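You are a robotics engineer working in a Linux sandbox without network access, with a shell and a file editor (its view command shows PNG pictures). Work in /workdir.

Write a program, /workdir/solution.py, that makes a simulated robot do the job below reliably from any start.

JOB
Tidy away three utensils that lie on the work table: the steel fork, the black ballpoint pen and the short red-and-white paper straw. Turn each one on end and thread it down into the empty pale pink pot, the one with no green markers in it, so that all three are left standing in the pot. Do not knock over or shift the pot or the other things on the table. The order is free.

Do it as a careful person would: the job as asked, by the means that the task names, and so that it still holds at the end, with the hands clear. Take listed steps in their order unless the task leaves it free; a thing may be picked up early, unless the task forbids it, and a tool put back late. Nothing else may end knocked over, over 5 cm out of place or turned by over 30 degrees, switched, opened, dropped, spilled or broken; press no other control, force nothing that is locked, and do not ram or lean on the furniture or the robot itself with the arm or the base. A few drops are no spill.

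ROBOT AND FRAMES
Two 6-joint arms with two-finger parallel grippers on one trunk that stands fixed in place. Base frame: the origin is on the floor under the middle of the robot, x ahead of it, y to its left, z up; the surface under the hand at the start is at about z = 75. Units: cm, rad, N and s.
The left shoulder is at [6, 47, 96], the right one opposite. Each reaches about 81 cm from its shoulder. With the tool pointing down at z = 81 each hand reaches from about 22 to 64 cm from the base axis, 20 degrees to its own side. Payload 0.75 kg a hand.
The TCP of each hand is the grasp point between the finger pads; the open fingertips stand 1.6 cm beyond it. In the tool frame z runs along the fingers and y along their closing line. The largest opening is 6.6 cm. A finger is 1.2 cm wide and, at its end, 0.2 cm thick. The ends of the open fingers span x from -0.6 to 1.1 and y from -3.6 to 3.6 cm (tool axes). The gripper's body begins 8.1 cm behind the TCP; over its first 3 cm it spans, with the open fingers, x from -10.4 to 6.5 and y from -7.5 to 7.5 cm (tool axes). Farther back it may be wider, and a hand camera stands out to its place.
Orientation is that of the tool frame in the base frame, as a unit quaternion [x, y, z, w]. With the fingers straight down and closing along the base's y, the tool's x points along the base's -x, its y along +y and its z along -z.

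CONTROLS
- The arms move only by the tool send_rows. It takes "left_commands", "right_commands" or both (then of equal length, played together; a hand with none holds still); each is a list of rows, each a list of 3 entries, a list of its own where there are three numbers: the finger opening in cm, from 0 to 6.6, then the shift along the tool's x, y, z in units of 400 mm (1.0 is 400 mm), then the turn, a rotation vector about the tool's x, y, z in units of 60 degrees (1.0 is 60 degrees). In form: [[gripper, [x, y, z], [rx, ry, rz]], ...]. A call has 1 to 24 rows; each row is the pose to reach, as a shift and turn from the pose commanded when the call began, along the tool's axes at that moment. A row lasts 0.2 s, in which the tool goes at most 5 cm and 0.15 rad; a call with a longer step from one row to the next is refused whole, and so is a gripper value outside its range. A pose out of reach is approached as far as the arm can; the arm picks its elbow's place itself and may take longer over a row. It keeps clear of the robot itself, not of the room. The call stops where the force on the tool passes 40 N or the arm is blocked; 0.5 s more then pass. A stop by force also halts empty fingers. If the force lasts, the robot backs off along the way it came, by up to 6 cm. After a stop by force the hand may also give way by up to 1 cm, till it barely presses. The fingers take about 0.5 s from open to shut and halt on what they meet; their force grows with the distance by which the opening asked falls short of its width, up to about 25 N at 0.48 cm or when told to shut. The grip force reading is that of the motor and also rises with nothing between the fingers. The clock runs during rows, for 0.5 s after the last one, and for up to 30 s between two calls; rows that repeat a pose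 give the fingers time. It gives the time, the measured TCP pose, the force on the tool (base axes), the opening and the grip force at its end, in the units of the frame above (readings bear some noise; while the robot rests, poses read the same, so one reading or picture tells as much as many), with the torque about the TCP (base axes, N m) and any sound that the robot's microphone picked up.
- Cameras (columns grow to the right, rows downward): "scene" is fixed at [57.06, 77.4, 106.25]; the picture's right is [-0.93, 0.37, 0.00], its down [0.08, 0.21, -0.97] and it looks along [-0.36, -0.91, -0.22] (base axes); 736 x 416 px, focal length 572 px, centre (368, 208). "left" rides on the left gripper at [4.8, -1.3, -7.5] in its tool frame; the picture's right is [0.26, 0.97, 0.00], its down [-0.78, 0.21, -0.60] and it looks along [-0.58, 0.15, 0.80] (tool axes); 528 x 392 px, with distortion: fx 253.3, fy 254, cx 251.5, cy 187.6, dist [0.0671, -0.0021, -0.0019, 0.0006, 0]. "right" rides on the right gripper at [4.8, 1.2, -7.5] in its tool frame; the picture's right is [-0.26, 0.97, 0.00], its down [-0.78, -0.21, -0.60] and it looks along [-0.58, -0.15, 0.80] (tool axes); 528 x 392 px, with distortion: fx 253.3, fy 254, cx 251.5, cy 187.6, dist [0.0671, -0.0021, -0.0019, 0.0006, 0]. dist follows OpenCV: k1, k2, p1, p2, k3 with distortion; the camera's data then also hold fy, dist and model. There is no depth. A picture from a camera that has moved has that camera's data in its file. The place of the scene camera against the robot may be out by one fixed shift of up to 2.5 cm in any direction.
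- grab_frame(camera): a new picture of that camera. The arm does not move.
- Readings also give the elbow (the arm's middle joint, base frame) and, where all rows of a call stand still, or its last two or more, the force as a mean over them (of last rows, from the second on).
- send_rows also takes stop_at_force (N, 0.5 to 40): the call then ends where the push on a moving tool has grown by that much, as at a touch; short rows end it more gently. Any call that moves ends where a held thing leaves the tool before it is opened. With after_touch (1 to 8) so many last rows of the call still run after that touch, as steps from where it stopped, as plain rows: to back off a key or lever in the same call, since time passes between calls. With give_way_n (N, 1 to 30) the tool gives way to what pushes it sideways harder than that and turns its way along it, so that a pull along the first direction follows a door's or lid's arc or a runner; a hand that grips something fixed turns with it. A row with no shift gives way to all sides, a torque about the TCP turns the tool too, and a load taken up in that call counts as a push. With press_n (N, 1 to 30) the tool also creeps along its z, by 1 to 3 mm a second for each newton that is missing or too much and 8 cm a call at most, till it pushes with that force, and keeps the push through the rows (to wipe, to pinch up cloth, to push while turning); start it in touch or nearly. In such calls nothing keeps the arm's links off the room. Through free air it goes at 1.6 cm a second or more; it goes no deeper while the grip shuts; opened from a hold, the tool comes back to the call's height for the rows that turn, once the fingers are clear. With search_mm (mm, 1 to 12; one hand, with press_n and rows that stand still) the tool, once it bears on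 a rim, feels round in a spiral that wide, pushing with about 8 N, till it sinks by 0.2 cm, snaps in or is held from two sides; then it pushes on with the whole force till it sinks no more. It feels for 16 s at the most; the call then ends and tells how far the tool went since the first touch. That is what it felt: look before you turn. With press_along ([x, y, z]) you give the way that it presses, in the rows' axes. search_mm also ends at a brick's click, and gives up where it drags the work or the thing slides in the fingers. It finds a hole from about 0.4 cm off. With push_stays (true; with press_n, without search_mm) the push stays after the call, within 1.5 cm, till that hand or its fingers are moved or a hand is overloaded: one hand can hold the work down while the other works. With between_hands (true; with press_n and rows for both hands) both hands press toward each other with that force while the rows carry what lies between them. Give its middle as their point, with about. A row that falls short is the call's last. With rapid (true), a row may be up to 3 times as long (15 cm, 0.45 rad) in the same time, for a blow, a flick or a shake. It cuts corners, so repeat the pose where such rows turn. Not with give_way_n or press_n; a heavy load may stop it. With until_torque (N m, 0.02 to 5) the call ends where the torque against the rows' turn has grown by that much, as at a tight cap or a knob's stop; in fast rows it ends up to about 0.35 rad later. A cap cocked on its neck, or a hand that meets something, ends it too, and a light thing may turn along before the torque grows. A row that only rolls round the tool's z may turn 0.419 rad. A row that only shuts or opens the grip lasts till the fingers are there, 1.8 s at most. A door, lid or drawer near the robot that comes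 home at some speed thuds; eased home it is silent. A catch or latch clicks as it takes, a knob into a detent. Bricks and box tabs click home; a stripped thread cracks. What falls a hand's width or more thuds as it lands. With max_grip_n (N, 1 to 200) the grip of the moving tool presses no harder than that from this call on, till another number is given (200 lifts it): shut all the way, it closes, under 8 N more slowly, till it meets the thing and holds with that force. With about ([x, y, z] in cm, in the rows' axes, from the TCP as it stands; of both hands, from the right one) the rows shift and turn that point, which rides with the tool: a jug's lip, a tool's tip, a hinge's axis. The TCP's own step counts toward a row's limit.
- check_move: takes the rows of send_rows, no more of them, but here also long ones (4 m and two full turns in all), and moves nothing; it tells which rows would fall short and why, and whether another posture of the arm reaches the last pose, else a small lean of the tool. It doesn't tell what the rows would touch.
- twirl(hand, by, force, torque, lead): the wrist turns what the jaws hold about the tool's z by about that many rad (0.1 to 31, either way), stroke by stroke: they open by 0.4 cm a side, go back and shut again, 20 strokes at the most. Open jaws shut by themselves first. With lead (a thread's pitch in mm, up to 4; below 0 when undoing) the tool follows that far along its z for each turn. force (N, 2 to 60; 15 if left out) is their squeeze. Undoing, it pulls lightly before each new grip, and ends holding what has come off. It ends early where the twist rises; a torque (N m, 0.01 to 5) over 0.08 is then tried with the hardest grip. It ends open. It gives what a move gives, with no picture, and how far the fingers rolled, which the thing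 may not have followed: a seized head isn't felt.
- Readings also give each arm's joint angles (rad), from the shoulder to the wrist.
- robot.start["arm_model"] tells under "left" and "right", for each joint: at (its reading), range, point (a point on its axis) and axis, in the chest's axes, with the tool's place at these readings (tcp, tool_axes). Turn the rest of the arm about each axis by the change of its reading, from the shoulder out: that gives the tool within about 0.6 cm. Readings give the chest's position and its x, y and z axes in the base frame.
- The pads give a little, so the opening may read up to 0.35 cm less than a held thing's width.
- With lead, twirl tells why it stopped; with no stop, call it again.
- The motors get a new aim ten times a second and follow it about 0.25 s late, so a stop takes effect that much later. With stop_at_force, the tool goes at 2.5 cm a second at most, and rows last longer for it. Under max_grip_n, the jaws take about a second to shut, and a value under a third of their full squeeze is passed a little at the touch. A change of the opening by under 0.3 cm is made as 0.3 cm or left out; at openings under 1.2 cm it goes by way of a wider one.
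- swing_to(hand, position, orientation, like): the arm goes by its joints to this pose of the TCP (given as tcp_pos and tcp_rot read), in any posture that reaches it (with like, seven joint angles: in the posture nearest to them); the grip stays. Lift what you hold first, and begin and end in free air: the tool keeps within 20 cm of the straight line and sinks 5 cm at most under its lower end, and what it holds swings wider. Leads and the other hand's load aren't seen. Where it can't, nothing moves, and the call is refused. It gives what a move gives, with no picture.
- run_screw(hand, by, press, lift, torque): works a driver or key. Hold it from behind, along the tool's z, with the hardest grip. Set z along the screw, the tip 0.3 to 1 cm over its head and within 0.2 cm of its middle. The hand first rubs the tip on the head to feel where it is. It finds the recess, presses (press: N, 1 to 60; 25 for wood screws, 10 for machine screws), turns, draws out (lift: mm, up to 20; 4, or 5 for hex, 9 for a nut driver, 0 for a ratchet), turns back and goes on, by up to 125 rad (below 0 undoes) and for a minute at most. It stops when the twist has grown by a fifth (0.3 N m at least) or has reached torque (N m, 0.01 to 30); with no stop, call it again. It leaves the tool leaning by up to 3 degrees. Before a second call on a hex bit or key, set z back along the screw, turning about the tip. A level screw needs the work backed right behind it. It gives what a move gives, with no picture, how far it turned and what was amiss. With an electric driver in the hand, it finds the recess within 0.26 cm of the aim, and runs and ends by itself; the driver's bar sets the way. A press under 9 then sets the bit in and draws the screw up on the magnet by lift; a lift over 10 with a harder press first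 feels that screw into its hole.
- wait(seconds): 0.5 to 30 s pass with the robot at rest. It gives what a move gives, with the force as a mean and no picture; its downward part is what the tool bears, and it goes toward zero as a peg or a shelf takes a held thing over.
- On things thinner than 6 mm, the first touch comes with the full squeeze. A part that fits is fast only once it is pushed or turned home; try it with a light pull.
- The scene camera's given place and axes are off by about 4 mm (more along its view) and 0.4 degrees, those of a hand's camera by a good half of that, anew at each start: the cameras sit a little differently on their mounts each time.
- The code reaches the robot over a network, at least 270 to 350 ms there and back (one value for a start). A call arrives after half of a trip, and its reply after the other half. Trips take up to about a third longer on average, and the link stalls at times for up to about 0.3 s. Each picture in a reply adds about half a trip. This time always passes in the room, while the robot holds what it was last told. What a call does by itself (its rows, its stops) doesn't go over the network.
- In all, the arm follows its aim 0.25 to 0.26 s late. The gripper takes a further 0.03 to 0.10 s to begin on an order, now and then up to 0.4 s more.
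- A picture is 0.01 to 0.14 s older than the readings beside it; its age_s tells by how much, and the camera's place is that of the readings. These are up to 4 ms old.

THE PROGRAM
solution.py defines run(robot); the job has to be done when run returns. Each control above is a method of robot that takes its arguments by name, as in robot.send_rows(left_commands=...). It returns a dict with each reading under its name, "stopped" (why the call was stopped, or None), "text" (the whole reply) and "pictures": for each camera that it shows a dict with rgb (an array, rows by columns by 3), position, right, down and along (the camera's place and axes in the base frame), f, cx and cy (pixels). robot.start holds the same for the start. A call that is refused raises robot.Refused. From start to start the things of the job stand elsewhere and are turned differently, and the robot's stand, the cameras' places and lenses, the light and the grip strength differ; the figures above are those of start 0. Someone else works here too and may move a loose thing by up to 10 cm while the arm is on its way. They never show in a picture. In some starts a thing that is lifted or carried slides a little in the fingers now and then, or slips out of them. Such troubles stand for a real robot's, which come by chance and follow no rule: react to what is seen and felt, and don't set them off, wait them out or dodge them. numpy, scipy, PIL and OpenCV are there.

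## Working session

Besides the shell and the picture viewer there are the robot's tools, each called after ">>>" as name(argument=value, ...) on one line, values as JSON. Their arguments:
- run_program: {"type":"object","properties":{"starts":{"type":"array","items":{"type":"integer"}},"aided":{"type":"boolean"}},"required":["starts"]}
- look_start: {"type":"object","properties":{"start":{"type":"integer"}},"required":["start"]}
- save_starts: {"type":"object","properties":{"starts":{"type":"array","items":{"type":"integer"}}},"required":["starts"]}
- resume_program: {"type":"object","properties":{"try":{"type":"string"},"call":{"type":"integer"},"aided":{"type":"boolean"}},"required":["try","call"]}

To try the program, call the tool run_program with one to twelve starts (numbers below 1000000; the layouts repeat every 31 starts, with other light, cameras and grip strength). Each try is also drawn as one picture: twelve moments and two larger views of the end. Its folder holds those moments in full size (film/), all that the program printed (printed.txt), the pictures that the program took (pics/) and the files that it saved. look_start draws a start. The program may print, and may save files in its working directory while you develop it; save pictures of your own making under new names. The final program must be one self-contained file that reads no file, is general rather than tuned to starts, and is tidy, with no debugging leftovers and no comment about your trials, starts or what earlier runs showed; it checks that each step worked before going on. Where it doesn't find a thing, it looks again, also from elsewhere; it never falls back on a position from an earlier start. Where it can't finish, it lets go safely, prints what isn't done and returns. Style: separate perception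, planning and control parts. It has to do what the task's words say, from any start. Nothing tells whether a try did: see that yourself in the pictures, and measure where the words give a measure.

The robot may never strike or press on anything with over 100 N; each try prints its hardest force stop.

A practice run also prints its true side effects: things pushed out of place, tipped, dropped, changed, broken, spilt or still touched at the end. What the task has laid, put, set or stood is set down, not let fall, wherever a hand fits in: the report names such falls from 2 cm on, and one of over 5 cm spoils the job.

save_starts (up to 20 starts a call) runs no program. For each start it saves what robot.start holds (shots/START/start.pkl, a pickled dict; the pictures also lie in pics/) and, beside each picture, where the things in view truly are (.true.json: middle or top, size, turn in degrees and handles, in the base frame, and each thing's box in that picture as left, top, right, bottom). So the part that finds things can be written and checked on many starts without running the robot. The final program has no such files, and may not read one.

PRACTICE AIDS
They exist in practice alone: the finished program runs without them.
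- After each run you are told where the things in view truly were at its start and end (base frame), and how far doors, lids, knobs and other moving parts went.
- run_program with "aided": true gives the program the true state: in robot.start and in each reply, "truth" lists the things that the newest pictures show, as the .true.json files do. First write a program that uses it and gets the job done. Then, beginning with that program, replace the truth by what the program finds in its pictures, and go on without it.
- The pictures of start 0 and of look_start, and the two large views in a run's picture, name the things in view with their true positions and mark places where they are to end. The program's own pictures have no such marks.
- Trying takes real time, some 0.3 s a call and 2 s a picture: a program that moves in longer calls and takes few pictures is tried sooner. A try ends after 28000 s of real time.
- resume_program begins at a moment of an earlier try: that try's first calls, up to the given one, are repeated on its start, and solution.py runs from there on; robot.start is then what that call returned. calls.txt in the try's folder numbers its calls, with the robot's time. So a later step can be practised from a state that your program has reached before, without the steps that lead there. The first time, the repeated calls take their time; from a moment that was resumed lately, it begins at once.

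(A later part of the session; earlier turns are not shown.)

View /tmp/a.png

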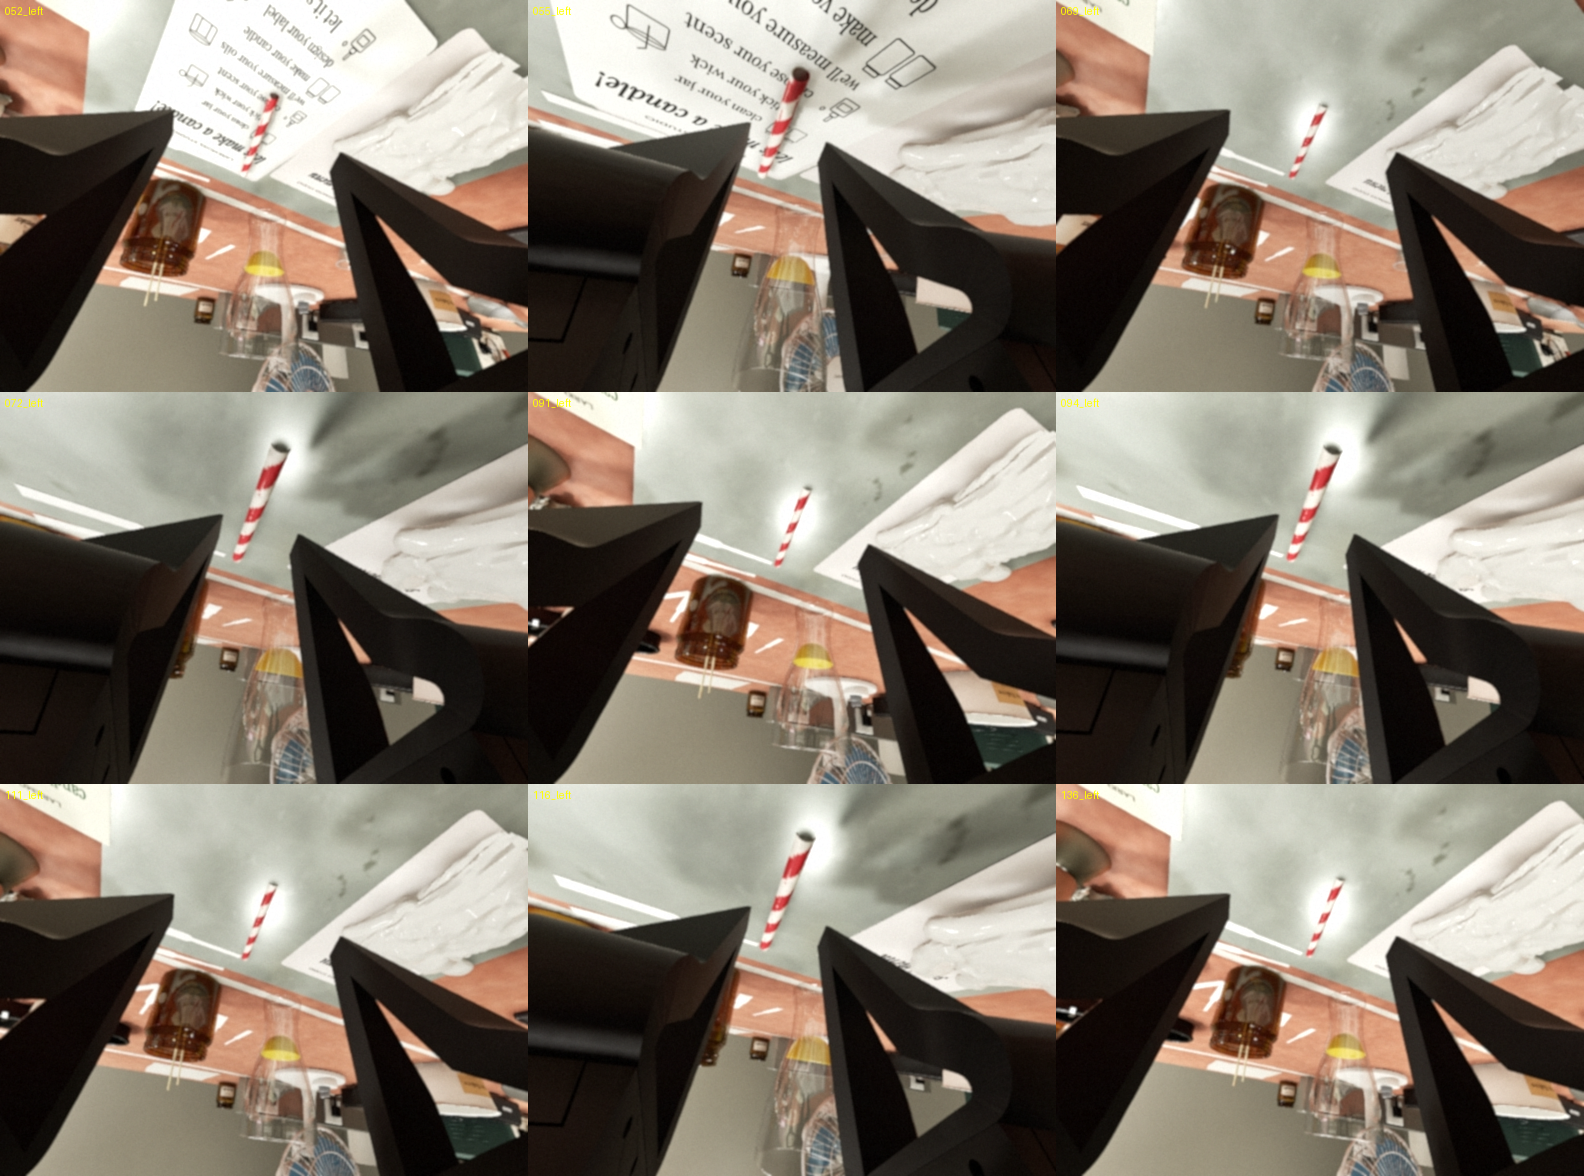

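```bash
cd /workdir && cat src/e_control.py src/f_job.py
```

```text
# ============================================================================
# Control
# ============================================================================

class Setback(Exception):
    """A step did not work out; the job may try again."""


class Hand:
    """Moves one arm to true poses, allowing for its reading errors and joint friction."""

    def __init__(self, robot, side, table):
        self.robot, self.side, self.table = robot, side, table
        self.arm = table.arms[side]
        self.opening = OPEN
        self.cargo = None           # the utensil it holds, in the tool frame
        self.source = None          # the pose at which it took that
        self.slipped = False        # whether that has left the fingers
        self.offset = np.zeros(3)   # true place as last seen, less that reckoned from the joints
        self._read(robot.start)
        self.aim = self.read_pose   # commanded pose, in the readings' terms

    def _read(self, reply):
        side = self.side
        self.q = np.array(reply[side + "_joint angles"])[Kinematics.JOINTS]
        self.gap = reply[side + "_finger_gap"]
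        self.read_pose = Pose(np.array(reply[side + "_tcp_pos"]),
                              Rotation.from_quat(reply[side + "_tcp_rot"]).as_matrix())

    @property
    def pose(self):
        return self.table.true_pose(self.side, self.q).shifted(self.offset)

    def joints_for(self, pose):
        return self.table.readings(self.side, pose.shifted(-self.offset))

    def picture(self, search=None):
        """A new view; with a search radius it is also tied into the table map."""
        view = self.table.view(self.robot.grab_frame(camera=self.side)["pictures"][self.side], self.side, self.gap)
        if search:
            self.table.add(view, search)
        self.offset = view.tool.p - self.table.true_pose(self.side, self.q).p
        return view

    def synchronise(self):
        """Swing to the pose that is read, which makes command and posture known. Needs free air."""
        self.aim = self.read_pose
        try:
            self._read(self.robot.swing_to(hand=self.side, position=self.aim.p.tolist(),
                                           orientation=Rotation.from_matrix(self.aim.R).as_quat().tolist(),
                                           like=np.insert(self.arm.joints(self.aim), 2, 0.0).tolist()))
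        except self.robot.Refused:
            pass

    def _send(self, poses, **options):
        """Play commanded poses as rows."""
        for first in range(0, len(poses), 24):
            batch = poses[first:first + 24]
            rows = [[self.opening, (self.aim.local(pose.p) / 40).tolist(),
                     (rotvec(self.aim.R.T @ pose.R) / rad(60)).tolist()] for pose in batch]
            try:
                reply = self.robot.send_rows(**{self.side + "_commands": rows}, **options)
            except self.robot.Refused as refusal:
                raise Setback(f"a move of the {self.side} arm was refused: {refusal}")
            self._read(reply)
            self.aim = self.read_pose if reply["stopped"] else batch[-1]
            if reply["stopped"]:
                self.slipped = self.slipped or "left the tool" in reply["stopped"]
                raise Setback(f"the {self.side} arm was stopped: {reply['stopped']}")

    def _lags(self, q):
        """How far the command is ahead of a joint that moves down, and up, its range."""
        elbow, wrist, tool = self.arm.links(q)
        out = heading(self.arm.sense * q[0])
        upper, hand = (elbow - self.arm.shoulder) @ out, (tool.p - wrist) @ out
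        return (1e-3 * np.array([-2.3, -25 - 0.9 * upper - 0.3 * hand, -17, -2.1, -4.5, -3]),
                1e-3 * np.array([2.9, 4.5 - 0.3 * (upper + hand), 0.5 - 0.25 * hand, 4.3, 3.8, 3.9]))

    def _rows(self, path, step):
        """Commanded poses along a dense joint path, each joint led by its friction."""
        lead = self.arm.joints(self.aim) - self.q
        poses, last, last_q = [], self.aim, self.q
        for k, (before, q) in enumerate(zip(path, path[1:]), 1):
            lead = np.clip(lead + 10 * (q - before), *self._lags(q))
            pose = self.arm.pose(np.clip(q + lead, self.arm.low, self.arm.high))
            distance, angle = last.apart(pose)
            share = max(distance / step, angle / min(0.06 * step, 0.15), np.abs(q - last_q).max() / 0.3)
            if share >= 0.85 or k == len(path) - 1:
                count = max(1, math.ceil(max(distance / 4.8, angle / 0.147, share / 1.3)))
                poses += [last.toward(pose, (n + 1) / count) for n in range(count)]
                last, last_q = pose, q
        return poses

    def follow(self, stops, step=3.5, rest=1):
        """Go through joint readings, straight in joint space between them."""
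        if np.abs(self.arm.joints(self.read_pose) - self.q).max() > 1:
            raise Setback(f"the {self.side} wrist has turned over")
        path = [self.q]
        for stop in stops:
            count = max(1, math.ceil(np.abs(stop - path[-1]).max() / 0.005))
            path += list(np.linspace(path[-1], stop, count + 1)[1:])
        poses = self._rows(path, step)
        self._send(poses + poses[-1:] * rest)

    def line(self, *goals, step=1.5):
        """Go straight from one true pose to the next."""
        stops, begin = [], self.pose
        for goal in goals:
            distance, angle = begin.apart(goal)
            count = max(1, math.ceil(max(distance / 1.0, angle / 0.05)))
            stops += [self.joints_for(begin.toward(goal, (k + 1) / count)) for k in range(count)]
            begin = goal
        if np.abs(np.diff([self.q] + stops, axis=0)).max() > 2:
            raise Setback(f"the {self.side} wrist cannot follow a straight line here")
        self.follow(stops, step)

    def trim(self, goal, point=FINGERTIP, tolerance=0.2, tries=2):
        """Work off what is left of a tool point's way to where a true pose puts it."""
        for _ in range(tries):
            if np.linalg.norm(self.pose.apply(point) - goal.apply(point)) < tolerance:
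                break
            miss = self.joints_for(goal) - self.q
            command = self.arm.joints(self.aim)
            low, high = self._lags(self.q)
            slack = np.where(miss > 0, np.maximum(high - command + self.q, 0), np.minimum(low - command + self.q, 0))
            self.nudge(self.arm.pose(command + miss + 0.85 * slack * (np.abs(miss) > 0.0025)))

    def nudge(self, aim, step=0.8):
        """Move the commanded pose itself."""
        distance, angle = self.aim.apart(aim)
        count = max(1, math.ceil(max(distance / step, angle / 0.1)))
        self._send([self.aim.toward(aim, (k + 1) / count) for k in range(count)] + [aim])

    def touch_down(self, goal, hover):
        """Rest the fingertips on the surface, or a hair over it; tells whether they got down to the goal.

        Open fingers that are canted keep pressing lightly, so that the hand sinks as they shut.
        """
        tip = lowest_tip(goal.R)
        sink = self.gap / 2 * abs(goal.R[2, 1])
        self._feel(goal.shifted(sink * UP), tip)
        if self.cargo or sink < 0.1:
            surface = self.read_pose.apply(tip)[2]
            self._ease(tip, 0.1 * hover)
            if hover and self.read_pose.apply(tip)[2] > surface + 0.22:
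                return self.touch_down(goal, hover=False)
        return (self.pose.apply(tip) - goal.apply(tip))[2] < sink + 0.8

    def _feel(self, goal, tip, step=0.15):
        """Go down in small steps until the tip stays put for longer than friction alone explains."""
        self.line(goal.shifted(2 * UP), goal.shifted(0.6 * UP), step=0.6)
        stalls = 0
        while stalls < 3 and (self.pose.apply(tip) - goal.apply(tip))[2] > -0.8:
            before = self.read_pose.apply(tip)[2]
            self.nudge(self.aim.shifted(-step * UP))
            stalls = 0 if before - self.read_pose.apply(tip)[2] > 0.35 * step else stalls + 1

    def _ease(self, tip, rise):
        """Stop pressing, by leaving the joints to their friction, and raise the tip with the wrist."""
        low, high = self._lags(self.q)
        inset = 0.15 * (high - low)
        lead = np.clip(self.arm.joints(self.aim) - self.q, low + inset, high - inset)
        heights = [self.arm.pose(self.q + change).apply(tip)[2] for change in 1e-3 * np.eye(7, 6, -1)]
        slopes = (np.array(heights[1:]) - heights[0]) / 1e-3 * [0, 0, 0, 1, 1, 0]
        turn = rise * slopes / max(slopes @ slopes, 25.0)
        lead = np.where(np.abs(turn) > 0.001, np.where(turn > 0, high, low), lead)
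        self.nudge(self.arm.pose(self.q + turn + lead), step=3.0)

    def clasp(self, cargo, source):
        """Shut the fingers on a utensil; tells whether they hold it, and opens them again if not."""
        self.cargo, self.source, self.slipped = cargo, source, False
        self.grip(0, rows=6, max_grip_n=cargo.kind.squeeze)
        if not self.holds():
            self.release(cargo.kind.opening)
        return self.cargo is not None

    def release(self, opening=None):
        """Open the fingers; gives the place of what they held."""
        rod, self.cargo = self.cargo.carried_by(self.pose), None
        self.grip(opening or rod.kind.release, rows=5)
        return rod

    def holds(self):
        """Whether the finger gap is that of its utensil."""
        return self.cargo.kind.gaps[0] < self.gap < self.cargo.kind.gaps[1]

    def grip(self, opening, rows=3, **options):
        self.opening = float(opening)
        self._send([self.aim] * rows, **options)


# ============================================================================
# The job
# ============================================================================

TROUBLES = (Setback, ArithmeticError, ValueError, cv2.error)     # a fit on a bad picture may break down


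class Job:
    ORDER = (STRAW, PEN, FORK)      # the shortest first, while the fingers still have room at the rim
    TRIES = 5
    PARK = (28, 50, 106, 0, 0)      # x, y, z, facing and lean in degrees, for the left hand
    SURVEY = ((32, 42, 104, 0, -15), (32, 22, 104, 0, -20), (32, 3, 103, 0, -10), (44, 8, 101, -20, 5),
              (46, 22, 100, -90, -10), (42, 30, 102, -170, -30), (44, 24, 100, 80, -15))
    SURVEY_SHIFTS = ((0, 0), (5, 7), (-3, -5))
    # What shows that a utensil stands in the pot: the least fit, and how many views have to share it.
    STILL_THERE, JUST_PUT, UNLOOKED_FOR = (LIKELY, 2), (BACKED, 2), (SURE, 3)

    def __init__(self, robot):
        arms = {side: Kinematics(robot.start, side) for side in SIDES}
        self.table = TableMap(robot.start, arms)
        self.hands = {side: Hand(robot, side, self.table) for side in SIDES}
        self.scene = Scene()
        self.planner = Planner(self.table, self.scene)
        self.out = set(SIDES)       # hands that are not parked
        self.leads = {}             # by kind: places that are worth a close look
        self.doubted = {}           # by kind: a place that looked empty from between the fingers
        self.laid = {}              # by kind: where a hand has just set it down
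        self.origins = {}           # by kind: where it was first taken up
        self.stowed = set()         # kinds that have been seen standing in the pot
        self.fallen_at_pot = set()  # kinds that left the fingers close to the pot
        self.first_views = []       # of the table as it was found
        self.sweeps = 0

    # ---- getting about ----

    @staticmethod
    def station(side, x, y, z, facing, lean):
        mirror = 1 if side == "left" else -1
        return Pose(np.array([x, mirror * y, z], float), tool_axes(mirror * rad(facing), rad(lean)))

    def park(self, side):
        if side in self.out:
            hand = self.hands[side]
            hand.follow(self.planner.route(side, hand.pose, self.station(side, *self.PARK)))
            self.out.discard(side)

    def go(self, side, goal, floor=None):
        """Take one hand to a pose, with the other one parked."""
        for other in self.out - {side}:
            self.park(other)
        self.out.add(side)
        hand = self.hands[side]
        hand.follow(self.planner.route(side, hand.pose, goal, hand.cargo, floor), step=2.5 if hand.cargo else 3.5)

    # ---- looking ----

    def look_from(self, side, pose, search=0.9):
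        self.hands[side].opening = OPEN
        self.go(side, pose)
        return self.hands[side].picture(search)

    def looks(self, point, side=None, facing=None, swings=(0, 70), **options):
        """Close views of a point, each from somewhere else; that hand and that direction first."""
        side = side or SIDES[int(point[1] < 0)]
        sides = sorted(SIDES, key=lambda other: other != side)
        for side, swing in itertools.product(sides, swings):
            angle = self.planner.outward(side, point) if facing is None else facing
            pose = self.planner.look(side, point, angle + rad(swing), **options)
            if pose is not None:
                yield self.look_from(side, pose)

    def survey(self):
        """Look the whole table over, each time from other places, and note what may be where."""
        dx, dy = self.SURVEY_SHIFTS[self.sweeps % len(self.SURVEY_SHIFTS)]
        views = [self.look_from(side, self.station(side, x + dx, y + dy, *rest), 0.9 if self.sweeps else 5.0)
                 for side in SIDES for x, y, *rest in self.SURVEY]
        if not self.sweeps:
            self.table.rebuild()
            self.first_views = views
        self.sweeps += 1
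        leads = {kind: likeliest(self.sight_lying(kind, views), views)
                 for kind in self.ORDER if kind not in self.stowed}
        self.scene.lying = {kind: rods[0] for kind, rods in leads.items() if rods}
        centres = [self.scene.pot] * (self.scene.pot is not None) + [centre for _, centre in find_pot(views)]
        if not any(self.sight_pot(view, centre) for centre in centres
                   for view in itertools.islice(self.looks_into(centre), 2)):
            raise Setback("the empty pot was not found")
        self.scene.set_clutter(*find_clutter(views))
        self.leads = leads

    def sight_lying(self, kind, views, near=None):
        """Sightings of a utensil at different places, the best first; after a mishap it may rest on any side."""
        upset = kind in self.origins and kind not in self.laid
        kinds = (FORK, *FALLEN_FORKS) if kind == FORK and upset else (kind,)
        sightings = [entry for way in kinds for entry in find_lying(way, views, near)]
        kept = []
        for fit, rod in sorted(sightings, key=lambda entry: -entry[0]):
            if (all(np.linalg.norm(rod.middle - other.middle) > 2.5 for _, other in kept)
                    and not self.is_look_alike(fit, rod, views)):
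                kept.append((fit, rod))
        return kept

    def is_look_alike(self, fit, rod, views):
        """Whether a sighting is of what stands in the pot, or of what was there while the utensil lay elsewhere."""
        if rod.kind.on_edge and all(self.scene.hides(rod, view.camera.p) for view in views):
            return True
        origin = self.origins.get(rod.kind, rod)
        return origin.distance(rod.middle) > 3 and refine_lying(rod, self.first_views)[0] > 0.55 * fit

    def looks_into(self, centre, side=None, facing=None):
        """Views of a pot: one from straight above, the others aslant."""
        yield from itertools.islice(self.looks(centre, side, facing, tilts=(0, 15, 30, 45)), 1)
        yield from self.looks(centre, side, facing, swings=(60, -60), tilts=(20, 35, 5), distances=(26, 31))

    def sight_pot(self, view, near):
        """Bring the pot's place up to date if the view shows it."""
        sightings = find_pot([view], near)
        if not sightings or sightings[0][0] < SURE:
            return False
        self.scene.move_pot(sightings[0][1])
        return True

    def inspect_pot(self, kind, proof, side=None, facing=None):
        """Look into the pot from several sides and note who stands there: that utensil and those before it."""
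        proofs = {**dict.fromkeys(self.stowed, self.STILL_THERE), kind: proof}
        sights = []
        for view in itertools.islice(self.looks_into(self.scene.pot, side, facing), 4):
            if not self.sight_pot(view, self.scene.pot):
                continue
            sights.append((view, self.scene.pot))
            if len(sights) > 1:
                sightings = [(*find_standing(other, sights, quorum), least)
                             for other, (least, quorum) in proofs.items() if len(sights) >= quorum]
                seen = {rod.kind: rod for fit, rod, least in sightings if fit > least}
                self.scene.standing.update(seen)
                self.stowed = set(seen)
                if len(seen) == len(proofs):
                    break
        if len(sights) < 2:
            self.leads = {}
            raise Setback("the pot was not seen from two sides")
        return sights

    def search_pot(self, kind):
        """Look for a utensil that fell at the pot; gives a plan to fetch it if it lies across the rim."""
        fit, rod = find_bridging(kind, self.inspect_pot(kind, self.UNLOOKED_FOR))
        if fit < BACKED:
            self.fallen_at_pot.discard(kind)
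            return None
        self.stowed.discard(kind)
        self.scene.standing.pop(kind, None)
        self.scene.lying[kind] = rod
        plan = self.planner.fetch(rod)
        if plan is None:
            raise Setback("it lies across the pot's rim, where no hand can take it")
        return plan

    def confirm(self, rod):
        """A plan to fetch the utensil that close looks show at or near a place; or None."""
        kind = rod.kind
        for _ in range(4):
            plan = self.planner.fetch(rod)
            side, facing = (plan[0].side, azimuth(-plan[0].pose.R[:, 0])) if plan else (None, None)
            spot = rod.middle - 0.15 * kind.length * heading(facing) if plan else rod.middle
            view = next(self.looks(spot, side, facing), None)
            sightings = self.sight_lying(kind, [view], rod.middle) if view else []
            laid = self.laid.pop(kind, None)
            if not sightings:
                return None
            fit, seen = sightings[0]
            if np.linalg.norm(seen.middle - rod.middle) < 2.5 and (fit > SURE or laid):
                self.scene.lying[kind] = seen if fit > SURE else laid
                return self.planner.fetch(self.scene.lying[kind])
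            rod = seen
        return None

    def locate(self, kind):
        """A plan to fetch the utensil from where it lies now; None if it turns out to stand in the pot."""
        if not self.leads.get(kind):
            self.survey()
        if kind in self.fallen_at_pot:
            plan = self.search_pot(kind)
            if plan or kind in self.stowed:
                return plan
        while self.leads[kind]:
            plan = self.confirm(self.leads[kind].pop(0))
            if plan:
                self.leads[kind] = [self.scene.lying[kind]]
                return plan
        self.scene.lying.pop(kind, None)
        self.inspect_pot(kind, self.STILL_THERE if kind in self.scene.standing else self.UNLOOKED_FOR)
        if kind not in self.stowed:
            raise Setback("it was not found where a hand can take it")
        return None

    # ---- handling ----

    def take(self, grasp):
        hand, kind = self.hands[grasp.side], grasp.cargo.kind
        above = grasp.pose.shifted(2.2 * UP)
        hand.opening = kind.opening
        self.go(grasp.side, grasp.pose.shifted(4 * UP), floor=TABLE_Z + 6)
        hand.line(above, step=1.0)
        hand.trim(above)
        rod, doubted = self.scene.lying[kind], self.doubted.pop(kind, None)
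        looked_twice = doubted is not None and np.linalg.norm(doubted.middle - rod.middle) < 1
        if rod.foot[2] < POT_RIM_Z and not looked_twice and presence(rod, hand.picture()) < SURE:
            self.doubted[kind] = rod
            raise Setback("it seems to have been moved")
        if not self.touch_down(hand, grasp.pose):
            raise Setback("the fingers came down on something")
        along = grasp.cargo.footward
        miss = grasp.pose.apply(FINGERTIP) - hand.pose.apply(FINGERTIP)
        self.origins.setdefault(kind, rod)
        if not hand.clasp(grasp.cargo.shifted(along * (miss @ grasp.pose.R @ along)), grasp.pose):
            raise Setback("the fingers missed it")
        del self.scene.lying[kind]
        self.scene.standing.pop(kind, None)
        self.fallen_at_pot.discard(kind)
        hand.line(*self.planner.lift(hand.pose, hand.cargo), step=1.0)
        self.check_grip(hand)

    def touch_down(self, hand, pose):
        """Over cards the fingertips stay just clear, so as not to drag them."""
        tips = pose.apply([FINGERTIP + (0, y, 0) for y in (-2, 0, 2)])
        return hand.touch_down(pose, hover=self.scene.covered(tips).any())

    @staticmethod
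    def check_grip(hand):
        if not hand.holds():
            raise Setback("it is no longer between the fingers")

    def lay(self, hand, pose):
        """Set the utensil down flat on the table."""
        self.go(hand.side, pose.shifted(3 * UP), floor=TABLE_Z + 6)
        hand.trim(pose.shifted(3 * UP))
        held = hand.holds()
        self.touch_down(hand, pose)
        rod = hand.release(hand.cargo.kind.opening).on_table()
        self.scene.lying[rod.kind], self.leads[rod.kind] = rod, [rod]
        if held:
            self.laid[rod.kind] = rod
        hand.line(hand.pose.shifted(4 * UP), step=1.0)

    def sight_from_standoff(self, hand):
        """Carry the utensil upright to the pot and look where that is now; tells whether it was seen."""
        side, expected = hand.side, self.scene.pot
        move = self.planner.insertion(side, hand.cargo)
        for shift in ((0, 0, 0), (0, 7, 0), (0, -7, 0), (7, 0, 0), (-7, 0, 0)) if move else ():
            standoff = self.planner.standoff(side, move.pose, hand.cargo, expected + shift)
            if self.planner.slack(side, standoff) > 0:
                self.go(side, standoff)
                self.check_grip(hand)
                if self.sight_pot(hand.picture(), expected):
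                    return True
        return False

    def aim(self, hand):
        """The pose that threads the utensil into the pot, planned after a look at it."""
        for _ in range(3):
            expected = self.scene.pot
            if not self.sight_from_standoff(hand):
                break
            move = self.planner.insertion(hand.side, hand.cargo)
            if move and np.linalg.norm(self.scene.pot - expected) < 2:
                return move.pose
        raise Setback("no way into the pot was found")

    def thread(self, hand):
        """Thread the utensil down into the pot, let go, and see that it stands."""
        pose = self.aim(hand)
        mouth = self.planner.hover(pose, hand.cargo, POT_RIM_Z + 1.0)
        hand.line(self.planner.hover(pose, hand.cargo).shifted(1.0 * UP), mouth)
        hand.trim(mouth, hand.cargo.foot, 0.3)
        self.check_grip(hand)
        hand.line(pose, step=1.0)
        rod = hand.release()
        self.scene.standing[rod.kind] = rod
        self.leads[rod.kind] = []
        hand.line(hand.pose.shifted(-6 * pose.R[:, 2] + 2 * UP))
        self.inspect_pot(rod.kind, self.JUST_PUT, hand.side, azimuth(-pose.R[:, 0]))
        if rod.kind not in self.stowed:
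            raise Setback("it is not seen standing in the pot")

    def stow(self, kind):
        """Put a utensil into the pot, or lay it where it is easier to take."""
        plan = self.locate(kind)
        if plan:
            grasp, set_down = plan
            self.take(grasp)
            if set_down:
                self.lay(self.hands[grasp.side], set_down)
            else:
                self.thread(self.hands[grasp.side])

    def recover(self, hand, let_go):
        """Back away upward, and lay down what is still held where it came from."""
        if hand.cargo and (hand.slipped or let_go):
            rod = hand.release()
            self.leads[rod.kind] = [rod.on_table()]
            if np.hypot(*(rod.middle - self.scene.pot)[:2]) < 15:
                self.fallen_at_pot.add(rod.kind)
        free = self.planner.clear_above(hand.side, hand.pose, hand.cargo)
        hand.nudge(hand.aim.shifted(free.p - hand.pose.p), step=1.5)
        hand.synchronise()
        if hand.cargo:
            self.lay(hand, hand.source)

    def attempt(self, what, action, *arguments):
        """An action's result; or None after a setback, with the hands free and empty again."""
        try:
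            return action(*arguments)
        except TROUBLES as trouble:
            print(f"{what}: {trouble}")
        for side in sorted(self.out):
            for last in (False, False, True):
                try:
                    self.recover(self.hands[side], let_go=last)
                    break
                except TROUBLES as trouble:
                    print(f"backing off: {trouble}")
        return None

    def park_both(self):
        for hand in sorted(self.hands.values(), key=lambda hand: -abs(hand.pose.p[1])):
            self.park(hand.side)
        return True

    def run(self):
        for hand in self.hands.values():
            hand.synchronise()
        self.attempt("parking", self.park_both)
        for kind, _ in itertools.product(self.ORDER * 2, range(self.TRIES)):
            if kind not in self.stowed:
                self.attempt(kind.name, self.stow, kind)
        for _ in range(2):
            if self.attempt("parking", self.park_both):
                break
        missing = [kind.name for kind in self.ORDER if kind not in self.stowed]
        print(f"Not seen standing in the pot: {', '.join(missing)}." if missing else "All three stand in the pot.")


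def run(robot):
    Job(robot).run()
```

```bash
cd /workdir && cp solution.py keep/solution_v6.py && cat > solution.py <<'E'
import json
def show(r):
    print({k:r[k] for k in r if k.startswith('left_') and 'joint' not in k and 'elbow' not in k}, r.get('stopped'))
def run(robot):
    show(robot.start)
    seen={}
    for cam in ('scene','left'):
        r=robot.grab_frame(camera=cam)
        for t in r.get('truth') or []:
            if t['name'] in ('paper straw','instruction card','scent menu','metal sheet'):
                key=(t['name'],tuple(t['centre']))
                if key not in seen:
                    seen[key]=1
                    print({k:v for k,v in t.items() if k not in ('box',)})
E
sed -n 1,140p src/a_head.py
```

```text
"""Stand the paper straw, the ballpoint pen and the fork in the empty pot.

Parts: geometry, perception (table map, finders), planning (clearance, grasps,
insertions, routes), control (hands) and the job that ties them together.
Lengths are in cm, angles in rad and places in the base frame unless said otherwise.
"""
import functools
import itertools
import math
from dataclasses import dataclass, field, replace

import cv2
import numpy as np
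from scipy.optimize import least_squares
from scipy.spatial.transform import Rotation

SIDES = ("left", "right")
TABLE_Z = 75.0
SURFACE_Z = TABLE_Z + 0.1       # between the bare table and the cards on it
CLUTTER_Z = TABLE_Z + 3.4       # top of the low things that lie about
TALL_Z = TABLE_Z + 12           # and of the cups and bottles within reach
UP = np.array([0.0, 0.0, 1.0])
rad = math.radians

POT_RADIUS = 3.75
POT_BORE = 3.25
POT_RIM_Z = TABLE_Z + 8.8
POT_FLOOR_Z = TABLE_Z + 0.7

PLINTH_FRONT_X = 18.2
PLINTH_BOTTOM_Z = 77.0
PLINTH_TOP_Z = 83.3
COLUMNS = ((0, 0, 4), (4, 47, 9), (4, -47, 9))    # x, y and radius of the pole and the arms' bases

OPEN = 6.6
FINGERTIP = np.array([0.85, 0.0, 1.6])    # tool frame: the tip's corner on the camera's side


@dataclass(frozen=True, eq=False)
class Kind:
    """A utensil's measures and the way it rests. Its foot is the end that goes into the pot.

    Kinds of one name are equal: they are the same utensil, resting on another side.
    """
    name: str
    profile: tuple          # (distance from the foot, half width, curl away from its axis)
    rest: tuple             # height of the axis at the foot, and its slope
    hold: float             # from the foot to the grip
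    gaps: tuple             # finger gaps that mean it is held, by its edges or its faces
    squeeze: float          # N
    opening: float          # finger gap for the approach
    stiffness: float        # reluctance to let the closing fingers turn it
    curl: tuple = (0, 0)    # the way it curls: to its left, and up

    def __eq__(self, other):
        return isinstance(other, Kind) and self.name == other.name

    def __hash__(self):
        return hash(self.name)

    @property
    def length(self):
        return self.profile[-1][0]

    @property
    def radius(self):
        """Half the width of the part that enters the pot."""
        return max(half for at, half, _ in self.profile if at < POT_RIM_Z - POT_FLOOR_Z)

    @property
    def reversible(self):
        return not any(self.curl)

    @property
    def on_edge(self):
        return self.curl[0] != 0

    @property
    def release(self):
        """Finger gap for letting go."""
        return round(2 * self.half_width(self.hold) + 1.85, 1)

    def half_width(self, at):
        return np.interp(at, *np.array(self.profile).T[:2])

    def bow(self, at):
        return self.curl[0] * np.interp(at, *np.array(self.profile).T[::2])

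    def rise(self, at):
        return self.rest[0] + self.rest[1] * at + self.curl[1] * np.interp(at, *np.array(self.profile).T[::2])


STRAW = Kind("straw", ((0, 0.35, 0), (10.2, 0.35, 0)),
             rest=(0.35, 0), hold=8.6, gaps=(0.3, 1.1), squeeze=8, opening=3.0, stiffness=1.0)
PEN = Kind("pen", ((0, 0.1, 0), (1.3, 0.4, 0), (12.5, 0.4, 0), (12.8, 0.46, 0), (15.5, 0.33, 0)),
           rest=(0.42, 0), hold=9.2, gaps=(0.3, 1.3), squeeze=200, opening=3.0, stiffness=1.5)
FORK = Kind("fork", ((0, 0.3, 0), (0.7, 0.6, 0), (1.7, 0.77, 0), (5, 0.55, 0), (8, 0.38, 0), (10, 0.33, 0),
                     (11, 0.65, 0), (12, 1.15, 0.04), (13, 1.3, 0.06), (15, 1.3, 0.2), (16.5, 1.17, 0.62),
                     (18.2, 1.0, 1.41)),
            rest=(0.15, 0.083), hold=9.0, gaps=(0.02, 2.9), squeeze=200, opening=4.0, stiffness=5.0, curl=(0, -1))
FALLEN_FORKS = (replace(FORK, rest=(0.1, 0), hold=16.3, opening=4.8, curl=(0, 1)),    # only the tines are off the table
                replace(FORK, rest=(0.7, 0.043), opening=4.8, curl=(1, 0)),
                replace(FORK, rest=(0.7, 0.043), opening=4.8, curl=(-1, 0)))
FORK_ON_RIM = replace(FORK, rest=(0.9, -0.05))
TINE_STATIONS = (14.6, 15.4, 16.2)      # distances from the fork's foot at which its tines are apart
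STRIPE_PITCH = 2.75                     # of the straw's red helix


# ============================================================================
# Geometry
# ============================================================================

def unit(v):
    v = np.asarray(v, float)
    return v / np.linalg.norm(v)


def heading(angle):
    return np.array([math.cos(angle), math.sin(angle), 0.0])


def azimuth(v):
    return math.atan2(v[1], v[0])


def wrap(angle):
    return (angle + math.pi) % (2 * math.pi) - math.pi


def rot(vector):
    return cv2.Rodrigues(np.array(vector, float))[0]


def rotvec(matrix):
    return Rotation.from_matrix(matrix).as_rotvec()


def rot_x(a):
    c, s = math.cos(a), math.sin(a)
    return np.array([[1, 0, 0], [0, c, -s], [0, s, c]])
```

>>> resume_program(try="048_start424", call=48, aided=true)

```text
start 424: the program ran to its end; ended at 101 s after 2 calls; force stops 0; side effects: none; picture: runs/049_start424/film.png
truly, at the start (base frame, cm): fork middle [45.1, -8.5, 75.8], turned 0.0 degrees; pot top [27.5, 6.8, 75.7], turned -180.0 degrees; ballpoint pen middle [32.8, 21.5, 75.4], turned 20.0 degrees; paper straw middle [62.3, 14.3, 75.6], turned -159.0 degrees; pen pot middle [27.5, 6.8, 79.4], turned -180.0 degrees; used glove middle [54.1, 24.8, 76.4]; scent menu middle [57.0, 24.7, 75.1], turned -88.0 degrees; metal sheet middle [58.3, 17.4, 75.0], turned -89.0 degrees; record card middle [54.8, -3.6, 75.1], turned -88.0 degrees; instruction card middle [58.5, 11.3, 75.2], turned -90.0 degrees; scent menu middle [59.0, 12.0, 75.1], turned -91.0 degrees; jigger middle [67.3, -5.3, 79.3], turned -90.0 degrees; scent strip middle [68.2, 9.1, 75.2], turned 95.0 degrees; mixing glass middle [74.1, 24.6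, 83.2], turned -90.0 degrees; ink pad middle [51.0, 52.5, 75.8], turned -90.0 degrees; spray button middle [67.5, -29.4, 85.4], slid to -0.0 (shut 0.0, open 0.4)
truly, at the end (base frame, cm): fork middle [45.1, -8.5, 75.8], turned 0.0 degrees; pot top [27.5, 6.8, 75.7], turned -180.0 degrees; ballpoint pen middle [32.8, 21.5, 75.4], turned 20.0 degrees; paper straw middle [62.3, 14.3, 75.6], turned -159.0 degrees; scent menu middle [59.0, 12.0, 75.1], turned -91.0 degrees; instruction card middle [58.5, 11.3, 75.2], turned -90.0 degrees; metal sheet middle [58.3, 17.4, 75.0], turned -89.0 degrees; scent strip middle [68.2, 9.1, 75.2], turned 95.0 degrees; scent menu middle [57.0, 24.7, 75.1], turned -88.0 degrees; used glove middle [54.1, 24.8, 76.4]; record card middle [54.8, -3.6, 75.1], turned -88.0 degrees; two-wick candle jar middle [77.8, 12.4, 79.7], turned -50.0 degrees; mixing glass middle [74.1, 24.6, 83.2], turned -90.0 degrees; wick middle [79.0, 13.3, 81.3], turned -90.0 degrees; jar lid middle [78.9, 1.3, 75.6], turned -90.0 degrees; crumpled tissue middle [74.0, -5.3, 76.3]
truly, parts that move: spray button slides from 0 (shut) to 4 (open) mm: -0 at the start, -0 to -0 on the way, -0 at the end
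{'left_tcp_pos': [59.18, 14.05, 77.16], 'left_tcp_rot': [-0.198, 0.938, 0.061, 0.278], 'left_contact_force': [-2.4, 2.4, 2.9], 'left_torque': [0.08, 0.15, 0.17], 'left_finger_gap': 2.99, 'left_gripper_force': 0.1} None
{'name': 'paper straw', 'centre': [62.3, 14.3, 75.6], 'size': [10.2, 0.7, 0.7], 'yaw': -159.0, 'tilt': 0, 'foot_top_z': [75.2, 76.0]}
{'name': 'scent menu', 'centre': [59.0, 12.0, 75.1], 'size': [12.7, 17.8, 0.0], 'yaw': -91.0, 'tilt': 0, 'foot_top_z': [75.1, 75.2]}
{'name': 'instruction card', 'centre': [58.5, 11.3, 75.2], 'size': [13.0, 17.8, 0.0], 'yaw': -90.0, 'tilt': 0, 'foot_top_z': [75.1, 75.2]}
{'name': 'metal sheet', 'centre': [58.3, 17.4, 75.0], 'size': [32.5, 24.5, 0.1], 'yaw': -89.0, 'tilt': 0, 'foot_top_z': [75.0, 75.1]}
{'name': 'scent menu', 'centre': [57.0, 24.7, 75.1], 'size': [12.9, 17.8, 0.0], 'yaw': -88.0, 'tilt': 0, 'foot_top_z': [75.1, 75.1]}
```

>>> resume_program(try="048_start424", call=49, aided=true)

```text
start 424: the program ran to its end; ended at 105 s after 2 calls; force stops 0; side effects: straw is still touched; picture: runs/050_start424/film.png
truly, at the start (base frame, cm): fork middle [45.1, -8.5, 75.8], turned 0.0 degrees; pot top [27.5, 6.8, 75.7], turned -180.0 degrees; ballpoint pen middle [32.8, 21.5, 75.4], turned 20.0 degrees; paper straw middle [62.3, 14.3, 75.6], turned -159.0 degrees; pen pot middle [27.5, 6.8, 79.4], turned -180.0 degrees; used glove middle [54.1, 24.8, 76.4]; scent menu middle [57.0, 24.7, 75.1], turned -88.0 degrees; metal sheet middle [58.3, 17.4, 75.0], turned -89.0 degrees; record card middle [54.8, -3.6, 75.1], turned -88.0 degrees; instruction card middle [58.5, 11.3, 75.2], turned -90.0 degrees; scent menu middle [59.0, 12.0, 75.1], turned -91.0 degrees; jigger middle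 [67.3, -5.3, 79.3], turned -90.0 degrees; scent strip middle [68.2, 9.1, 75.2], turned 95.0 degrees; mixing glass middle [74.1, 24.6, 83.2], turned -90.0 degrees; ink pad middle [51.0, 52.5, 75.8], turned -90.0 degrees; spray button middle [67.5, -29.4, 85.4], slid to -0.0 (shut 0.0, open 0.4)
truly, at the end (base frame, cm): fork middle [45.1, -8.5, 75.8], turned 0.0 degrees; pot top [27.5, 6.8, 75.7], turned -180.0 degrees; ballpoint pen middle [32.8, 21.5, 75.4], turned 20.0 degrees; paper straw middle [62.5, 13.7, 75.4], turned -163.0 degrees; scent menu middle [59.0, 11.9, 75.4], turned -91.0 degrees; instruction card middle [58.4, 11.2, 75.4], turned -90.0 degrees; metal sheet middle [58.3, 17.4, 75.3], turned -89.0 degrees; scent strip middle [68.2, 8.5, 75.5], turned 94.0 degrees; scent menu middle [57.0, 24.6, 75.3], turned -88.0 degrees; used glove middle [54.1, 24.7, 76.5]; scent strip middle [72.7, 8.2, 75.0], turned 98.0 degrees; record card middle [54.8, -3.6, 75.3], turned -88.0 degrees; two-wick candle jar middle [77.8, 12.4, 79.7], turned -50.0 degrees; mixing glass middle [74.1, 24.6, 83.2], turned -90.0 degrees; wick middle [79.0, 13.3, 81.3], turned -90.0 degrees; jar lid middle [78.9, 1.3, 75.6], turned -90.0 degrees
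truly, parts that move: spray button slides from 0 (shut) to 4 (open) mm: -0 at the start, -0 to -0 on the way, -0 at the end
{'left_tcp_pos': [59.19, 14.1, 77.16], 'left_tcp_rot': [-0.197, 0.938, 0.063, 0.279], 'left_contact_force': [-15.4, 14.2, 3.8], 'left_mean force': [-9.15, 8.34, 3.78], 'left_torque': [-0.17, -0.21, -0.17], 'left_finger_gap': 0.02, 'left_gripper_force': 0.8} None
{'name': 'paper straw', 'centre': [62.5, 13.7, 75.4], 'size': [10.2, 0.7, 0.7], 'yaw': -163.0, 'tilt': 113, 'foot_top_z': [74.9, 75.9]}
{'name': 'scent menu', 'centre': [59.0, 11.9, 75.4], 'size': [12.7, 17.8, 0.0], 'yaw': -91.0, 'tilt': 1, 'foot_top_z': [75.3, 75.5]}
{'name': 'instruction card', 'centre': [58.4, 11.2, 75.4], 'size': [13.0, 17.8, 0.0], 'yaw': -90.0, 'tilt': 1, 'foot_top_z': [75.3, 75.5]}
{'name': 'metal sheet', 'centre': [58.3, 17.4, 75.3], 'size': [32.5, 24.5, 0.1], 'yaw': -89.0, 'tilt': 1, 'foot_top_z': [75.0, 75.5]}
{'name': 'scent menu', 'centre': [57.0, 24.6, 75.3], 'size': [12.9, 17.8, 0.0], 'yaw': -88.0, 'tilt': 1, 'foot_top_z': [75.1, 75.4]}
```

>>> resume_program(try="048_start424", call=66, aided=true)

```text
start 424: the program ran to its end; ended at 133 s after 2 calls; force stops 0; side effects: straw is still touched; picture: runs/051_start424/film.png
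truly, at the start (base frame, cm): fork middle [45.1, -8.5, 75.8], turned 0.0 degrees; pot top [27.5, 6.8, 75.7], turned -180.0 degrees; ballpoint pen middle [32.8, 21.5, 75.4], turned 20.0 degrees; paper straw middle [62.3, 14.3, 75.6], turned -159.0 degrees; pen pot middle [27.5, 6.8, 79.4], turned -180.0 degrees; used glove middle [54.1, 24.8, 76.4]; scent menu middle [57.0, 24.7, 75.1], turned -88.0 degrees; metal sheet middle [58.3, 17.4, 75.0], turned -89.0 degrees; record card middle [54.8, -3.6, 75.1], turned -88.0 degrees; instruction card middle [58.5, 11.3, 75.2], turned -90.0 degrees; scent menu middle [59.0, 12.0, 75.1], turned -91.0 degrees; jigger middle [67.3, -5.3, 79.3], turned -90.0 degrees; scent strip middle [68.2, 9.1, 75.2], turned 95.0 degrees; mixing glass middle [74.1, 24.6, 83.2], turned -90.0 degrees; ink pad middle [51.0, 52.5, 75.8], turned -90.0 degrees; spray button middle [67.5, -29.4, 85.4], slid to -0.0 (shut 0.0, open 0.4)
truly, at the end (base frame, cm): fork middle [45.1, -8.5, 75.8], turned 0.0 degrees; pot top [27.5, 6.8, 75.7], turned -180.0 degrees; ballpoint pen middle [32.8, 21.5, 75.4], turned 20.0 degrees; paper straw middle [62.8, 13.4, 75.4], turned -162.0 degrees; scent menu middle [59.3, 11.5, 75.4], turned -91.0 degrees; instruction card middle [58.7, 10.8, 75.4], turned -90.0 degrees; metal sheet middle [58.5, 17.0, 75.3], turned -88.0 degrees; scent strip middle [68.3, 8.5, 75.5], turned 94.0 degrees; scent menu middle [57.0, 24.4, 75.3], turned -88.0 degrees; used glove middle [54.2, 24.5, 76.5]; scent strip middle [72.7, 8.2, 75.0], turned 98.0 degrees; record card middle [54.8, -3.6, 75.3], turned -88.0 degrees; two-wick candle jar middle [77.8, 12.4, 79.7], turned -50.0 degrees; mixing glass middle [74.1, 24.6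, 83.2], turned -90.0 degrees; wick middle [79.0, 13.3, 81.3], turned -90.0 degrees; jar lid middle [78.9, 1.3, 75.6], turned -90.0 degrees
truly, parts that move: spray button slides from 0 (shut) to 4 (open) mm: -0 at the start, -0 to -0 on the way, -0 at the end
{'left_tcp_pos': [60.03, 13.93, 76.89], 'left_tcp_rot': [-0.164, 0.943, 0.054, 0.284], 'left_contact_force': [-3.8, 3.4, 2.9], 'left_mean force': [-7.95, 6.44, 3.71], 'left_torque': [-0.13, -0.02, -0.01], 'left_finger_gap': 0.55, 'left_gripper_force': 7.0} None
{'name': 'paper straw', 'centre': [62.8, 13.4, 75.4], 'size': [10.2, 0.7, 0.7], 'yaw': -162.0, 'tilt': 113, 'foot_top_z': [74.9, 75.9]}
{'name': 'scent menu', 'centre': [59.3, 11.5, 75.4], 'size': [12.7, 17.8, 0.0], 'yaw': -91.0, 'tilt': 1, 'foot_top_z': [75.3, 75.5]}
{'name': 'instruction card', 'centre': [58.7, 10.8, 75.4], 'size': [13.0, 17.8, 0.0], 'yaw': -90.0, 'tilt': 1, 'foot_top_z': [75.3, 75.5]}
{'name': 'metal sheet', 'centre': [58.5, 17.0, 75.3], 'size': [32.5, 24.5, 0.1], 'yaw': -88.0, 'tilt': 1, 'foot_top_z': [75.0, 75.5]}
{'name': 'scent menu', 'centre': [57.0, 24.4, 75.3], 'size': [12.9, 17.8, 0.0], 'yaw': -88.0, 'tilt': 1, 'foot_top_z': [75.1, 75.4]}
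```

>>> resume_program(try="048_start424", call=67, aided=true)

```text
start 424: the program ran to its end; ended at 134 s after 2 calls; force stops 0; side effects: none; picture: runs/052_start424/film.png
truly, at the start (base frame, cm): fork middle [45.1, -8.5, 75.8], turned 0.0 degrees; pot top [27.5, 6.8, 75.7], turned -180.0 degrees; ballpoint pen middle [32.8, 21.5, 75.4], turned 20.0 degrees; paper straw middle [62.3, 14.3, 75.6], turned -159.0 degrees; pen pot middle [27.5, 6.8, 79.4], turned -180.0 degrees; used glove middle [54.1, 24.8, 76.4]; scent menu middle [57.0, 24.7, 75.1], turned -88.0 degrees; metal sheet middle [58.3, 17.4, 75.0], turned -89.0 degrees; record card middle [54.8, -3.6, 75.1], turned -88.0 degrees; instruction card middle [58.5, 11.3, 75.2], turned -90.0 degrees; scent menu middle [59.0, 12.0, 75.1], turned -91.0 degrees; jigger middle [67.3, -5.3, 79.3], turned -90.0 degrees; scent strip middle [68.2, 9.1, 75.2], turned 95.0 degrees; mixing glass middle [74.1, 24.6, 83.2], turned -90.0 degrees; ink pad middle [51.0, 52.5, 75.8], turned -90.0 degrees; spray button middle [67.5, -29.4, 85.4], slid to -0.0 (shut 0.0, open 0.4)
truly, at the end (base frame, cm): fork middle [45.1, -8.5, 75.8], turned 0.0 degrees; pot top [27.5, 6.8, 75.7], turned -180.0 degrees; ballpoint pen middle [32.8, 21.5, 75.4], turned 20.0 degrees; paper straw middle [62.6, 13.5, 75.4], turned -163.0 degrees; metal sheet middle [58.4, 17.1, 75.3], turned -89.0 degrees; scent strip middle [68.1, 8.5, 75.6], turned 94.0 degrees; scent menu middle [57.0, 24.6, 75.3], turned -88.0 degrees; used glove middle [54.1, 24.7, 76.5]; scent strip middle [72.7, 8.2, 75.0], turned 98.0 degrees; record card middle [54.8, -3.6, 75.3], turned -88.0 degrees; two-wick candle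 jar middle [77.8, 12.4, 79.7], turned -50.0 degrees; mixing glass middle [74.1, 24.6, 83.2], turned -90.0 degrees; wick middle [79.0, 13.3, 81.3], turned -90.0 degrees; jar lid middle [78.9, 1.3, 75.6], turned -90.0 degrees; crumpled tissue middle [74.0, -5.3, 76.3]; scent strip middle [86.8, 5.1, 75.1], turned -35.0 degrees
truly, parts that move: spray button slides from 0 (shut) to 4 (open) mm: -0 at the start, -0 to -0 on the way, -0 at the end
{'left_tcp_pos': [59.98, 13.85, 79.63], 'left_tcp_rot': [-0.167, 0.944, 0.052, 0.281], 'left_contact_force': [-0.3, -0.1, 2.4], 'left_torque': [0.14, 0.2, 0.19], 'left_finger_gap': 0.0, 'left_gripper_force': 22.4} stopped in row 6 (left hand): the held thing left the tool; the commanded pose is now the measured one
{'name': 'paper straw', 'centre': [62.6, 13.5, 75.4], 'size': [10.2, 0.7, 0.7], 'yaw': -163.0, 'tilt': 113, 'foot_top_z': [74.9, 75.9]}
{'name': 'metal sheet', 'centre': [58.4, 17.1, 75.3], 'size': [32.5, 24.5, 0.1], 'yaw': -89.0, 'tilt': 1, 'foot_top_z': [75.0, 75.6]}
{'name': 'scent menu', 'centre': [57.0, 24.6, 75.3], 'size': [12.9, 17.8, 0.0], 'yaw': -88.0, 'tilt': 1, 'foot_top_z': [75.1, 75.4]}
```

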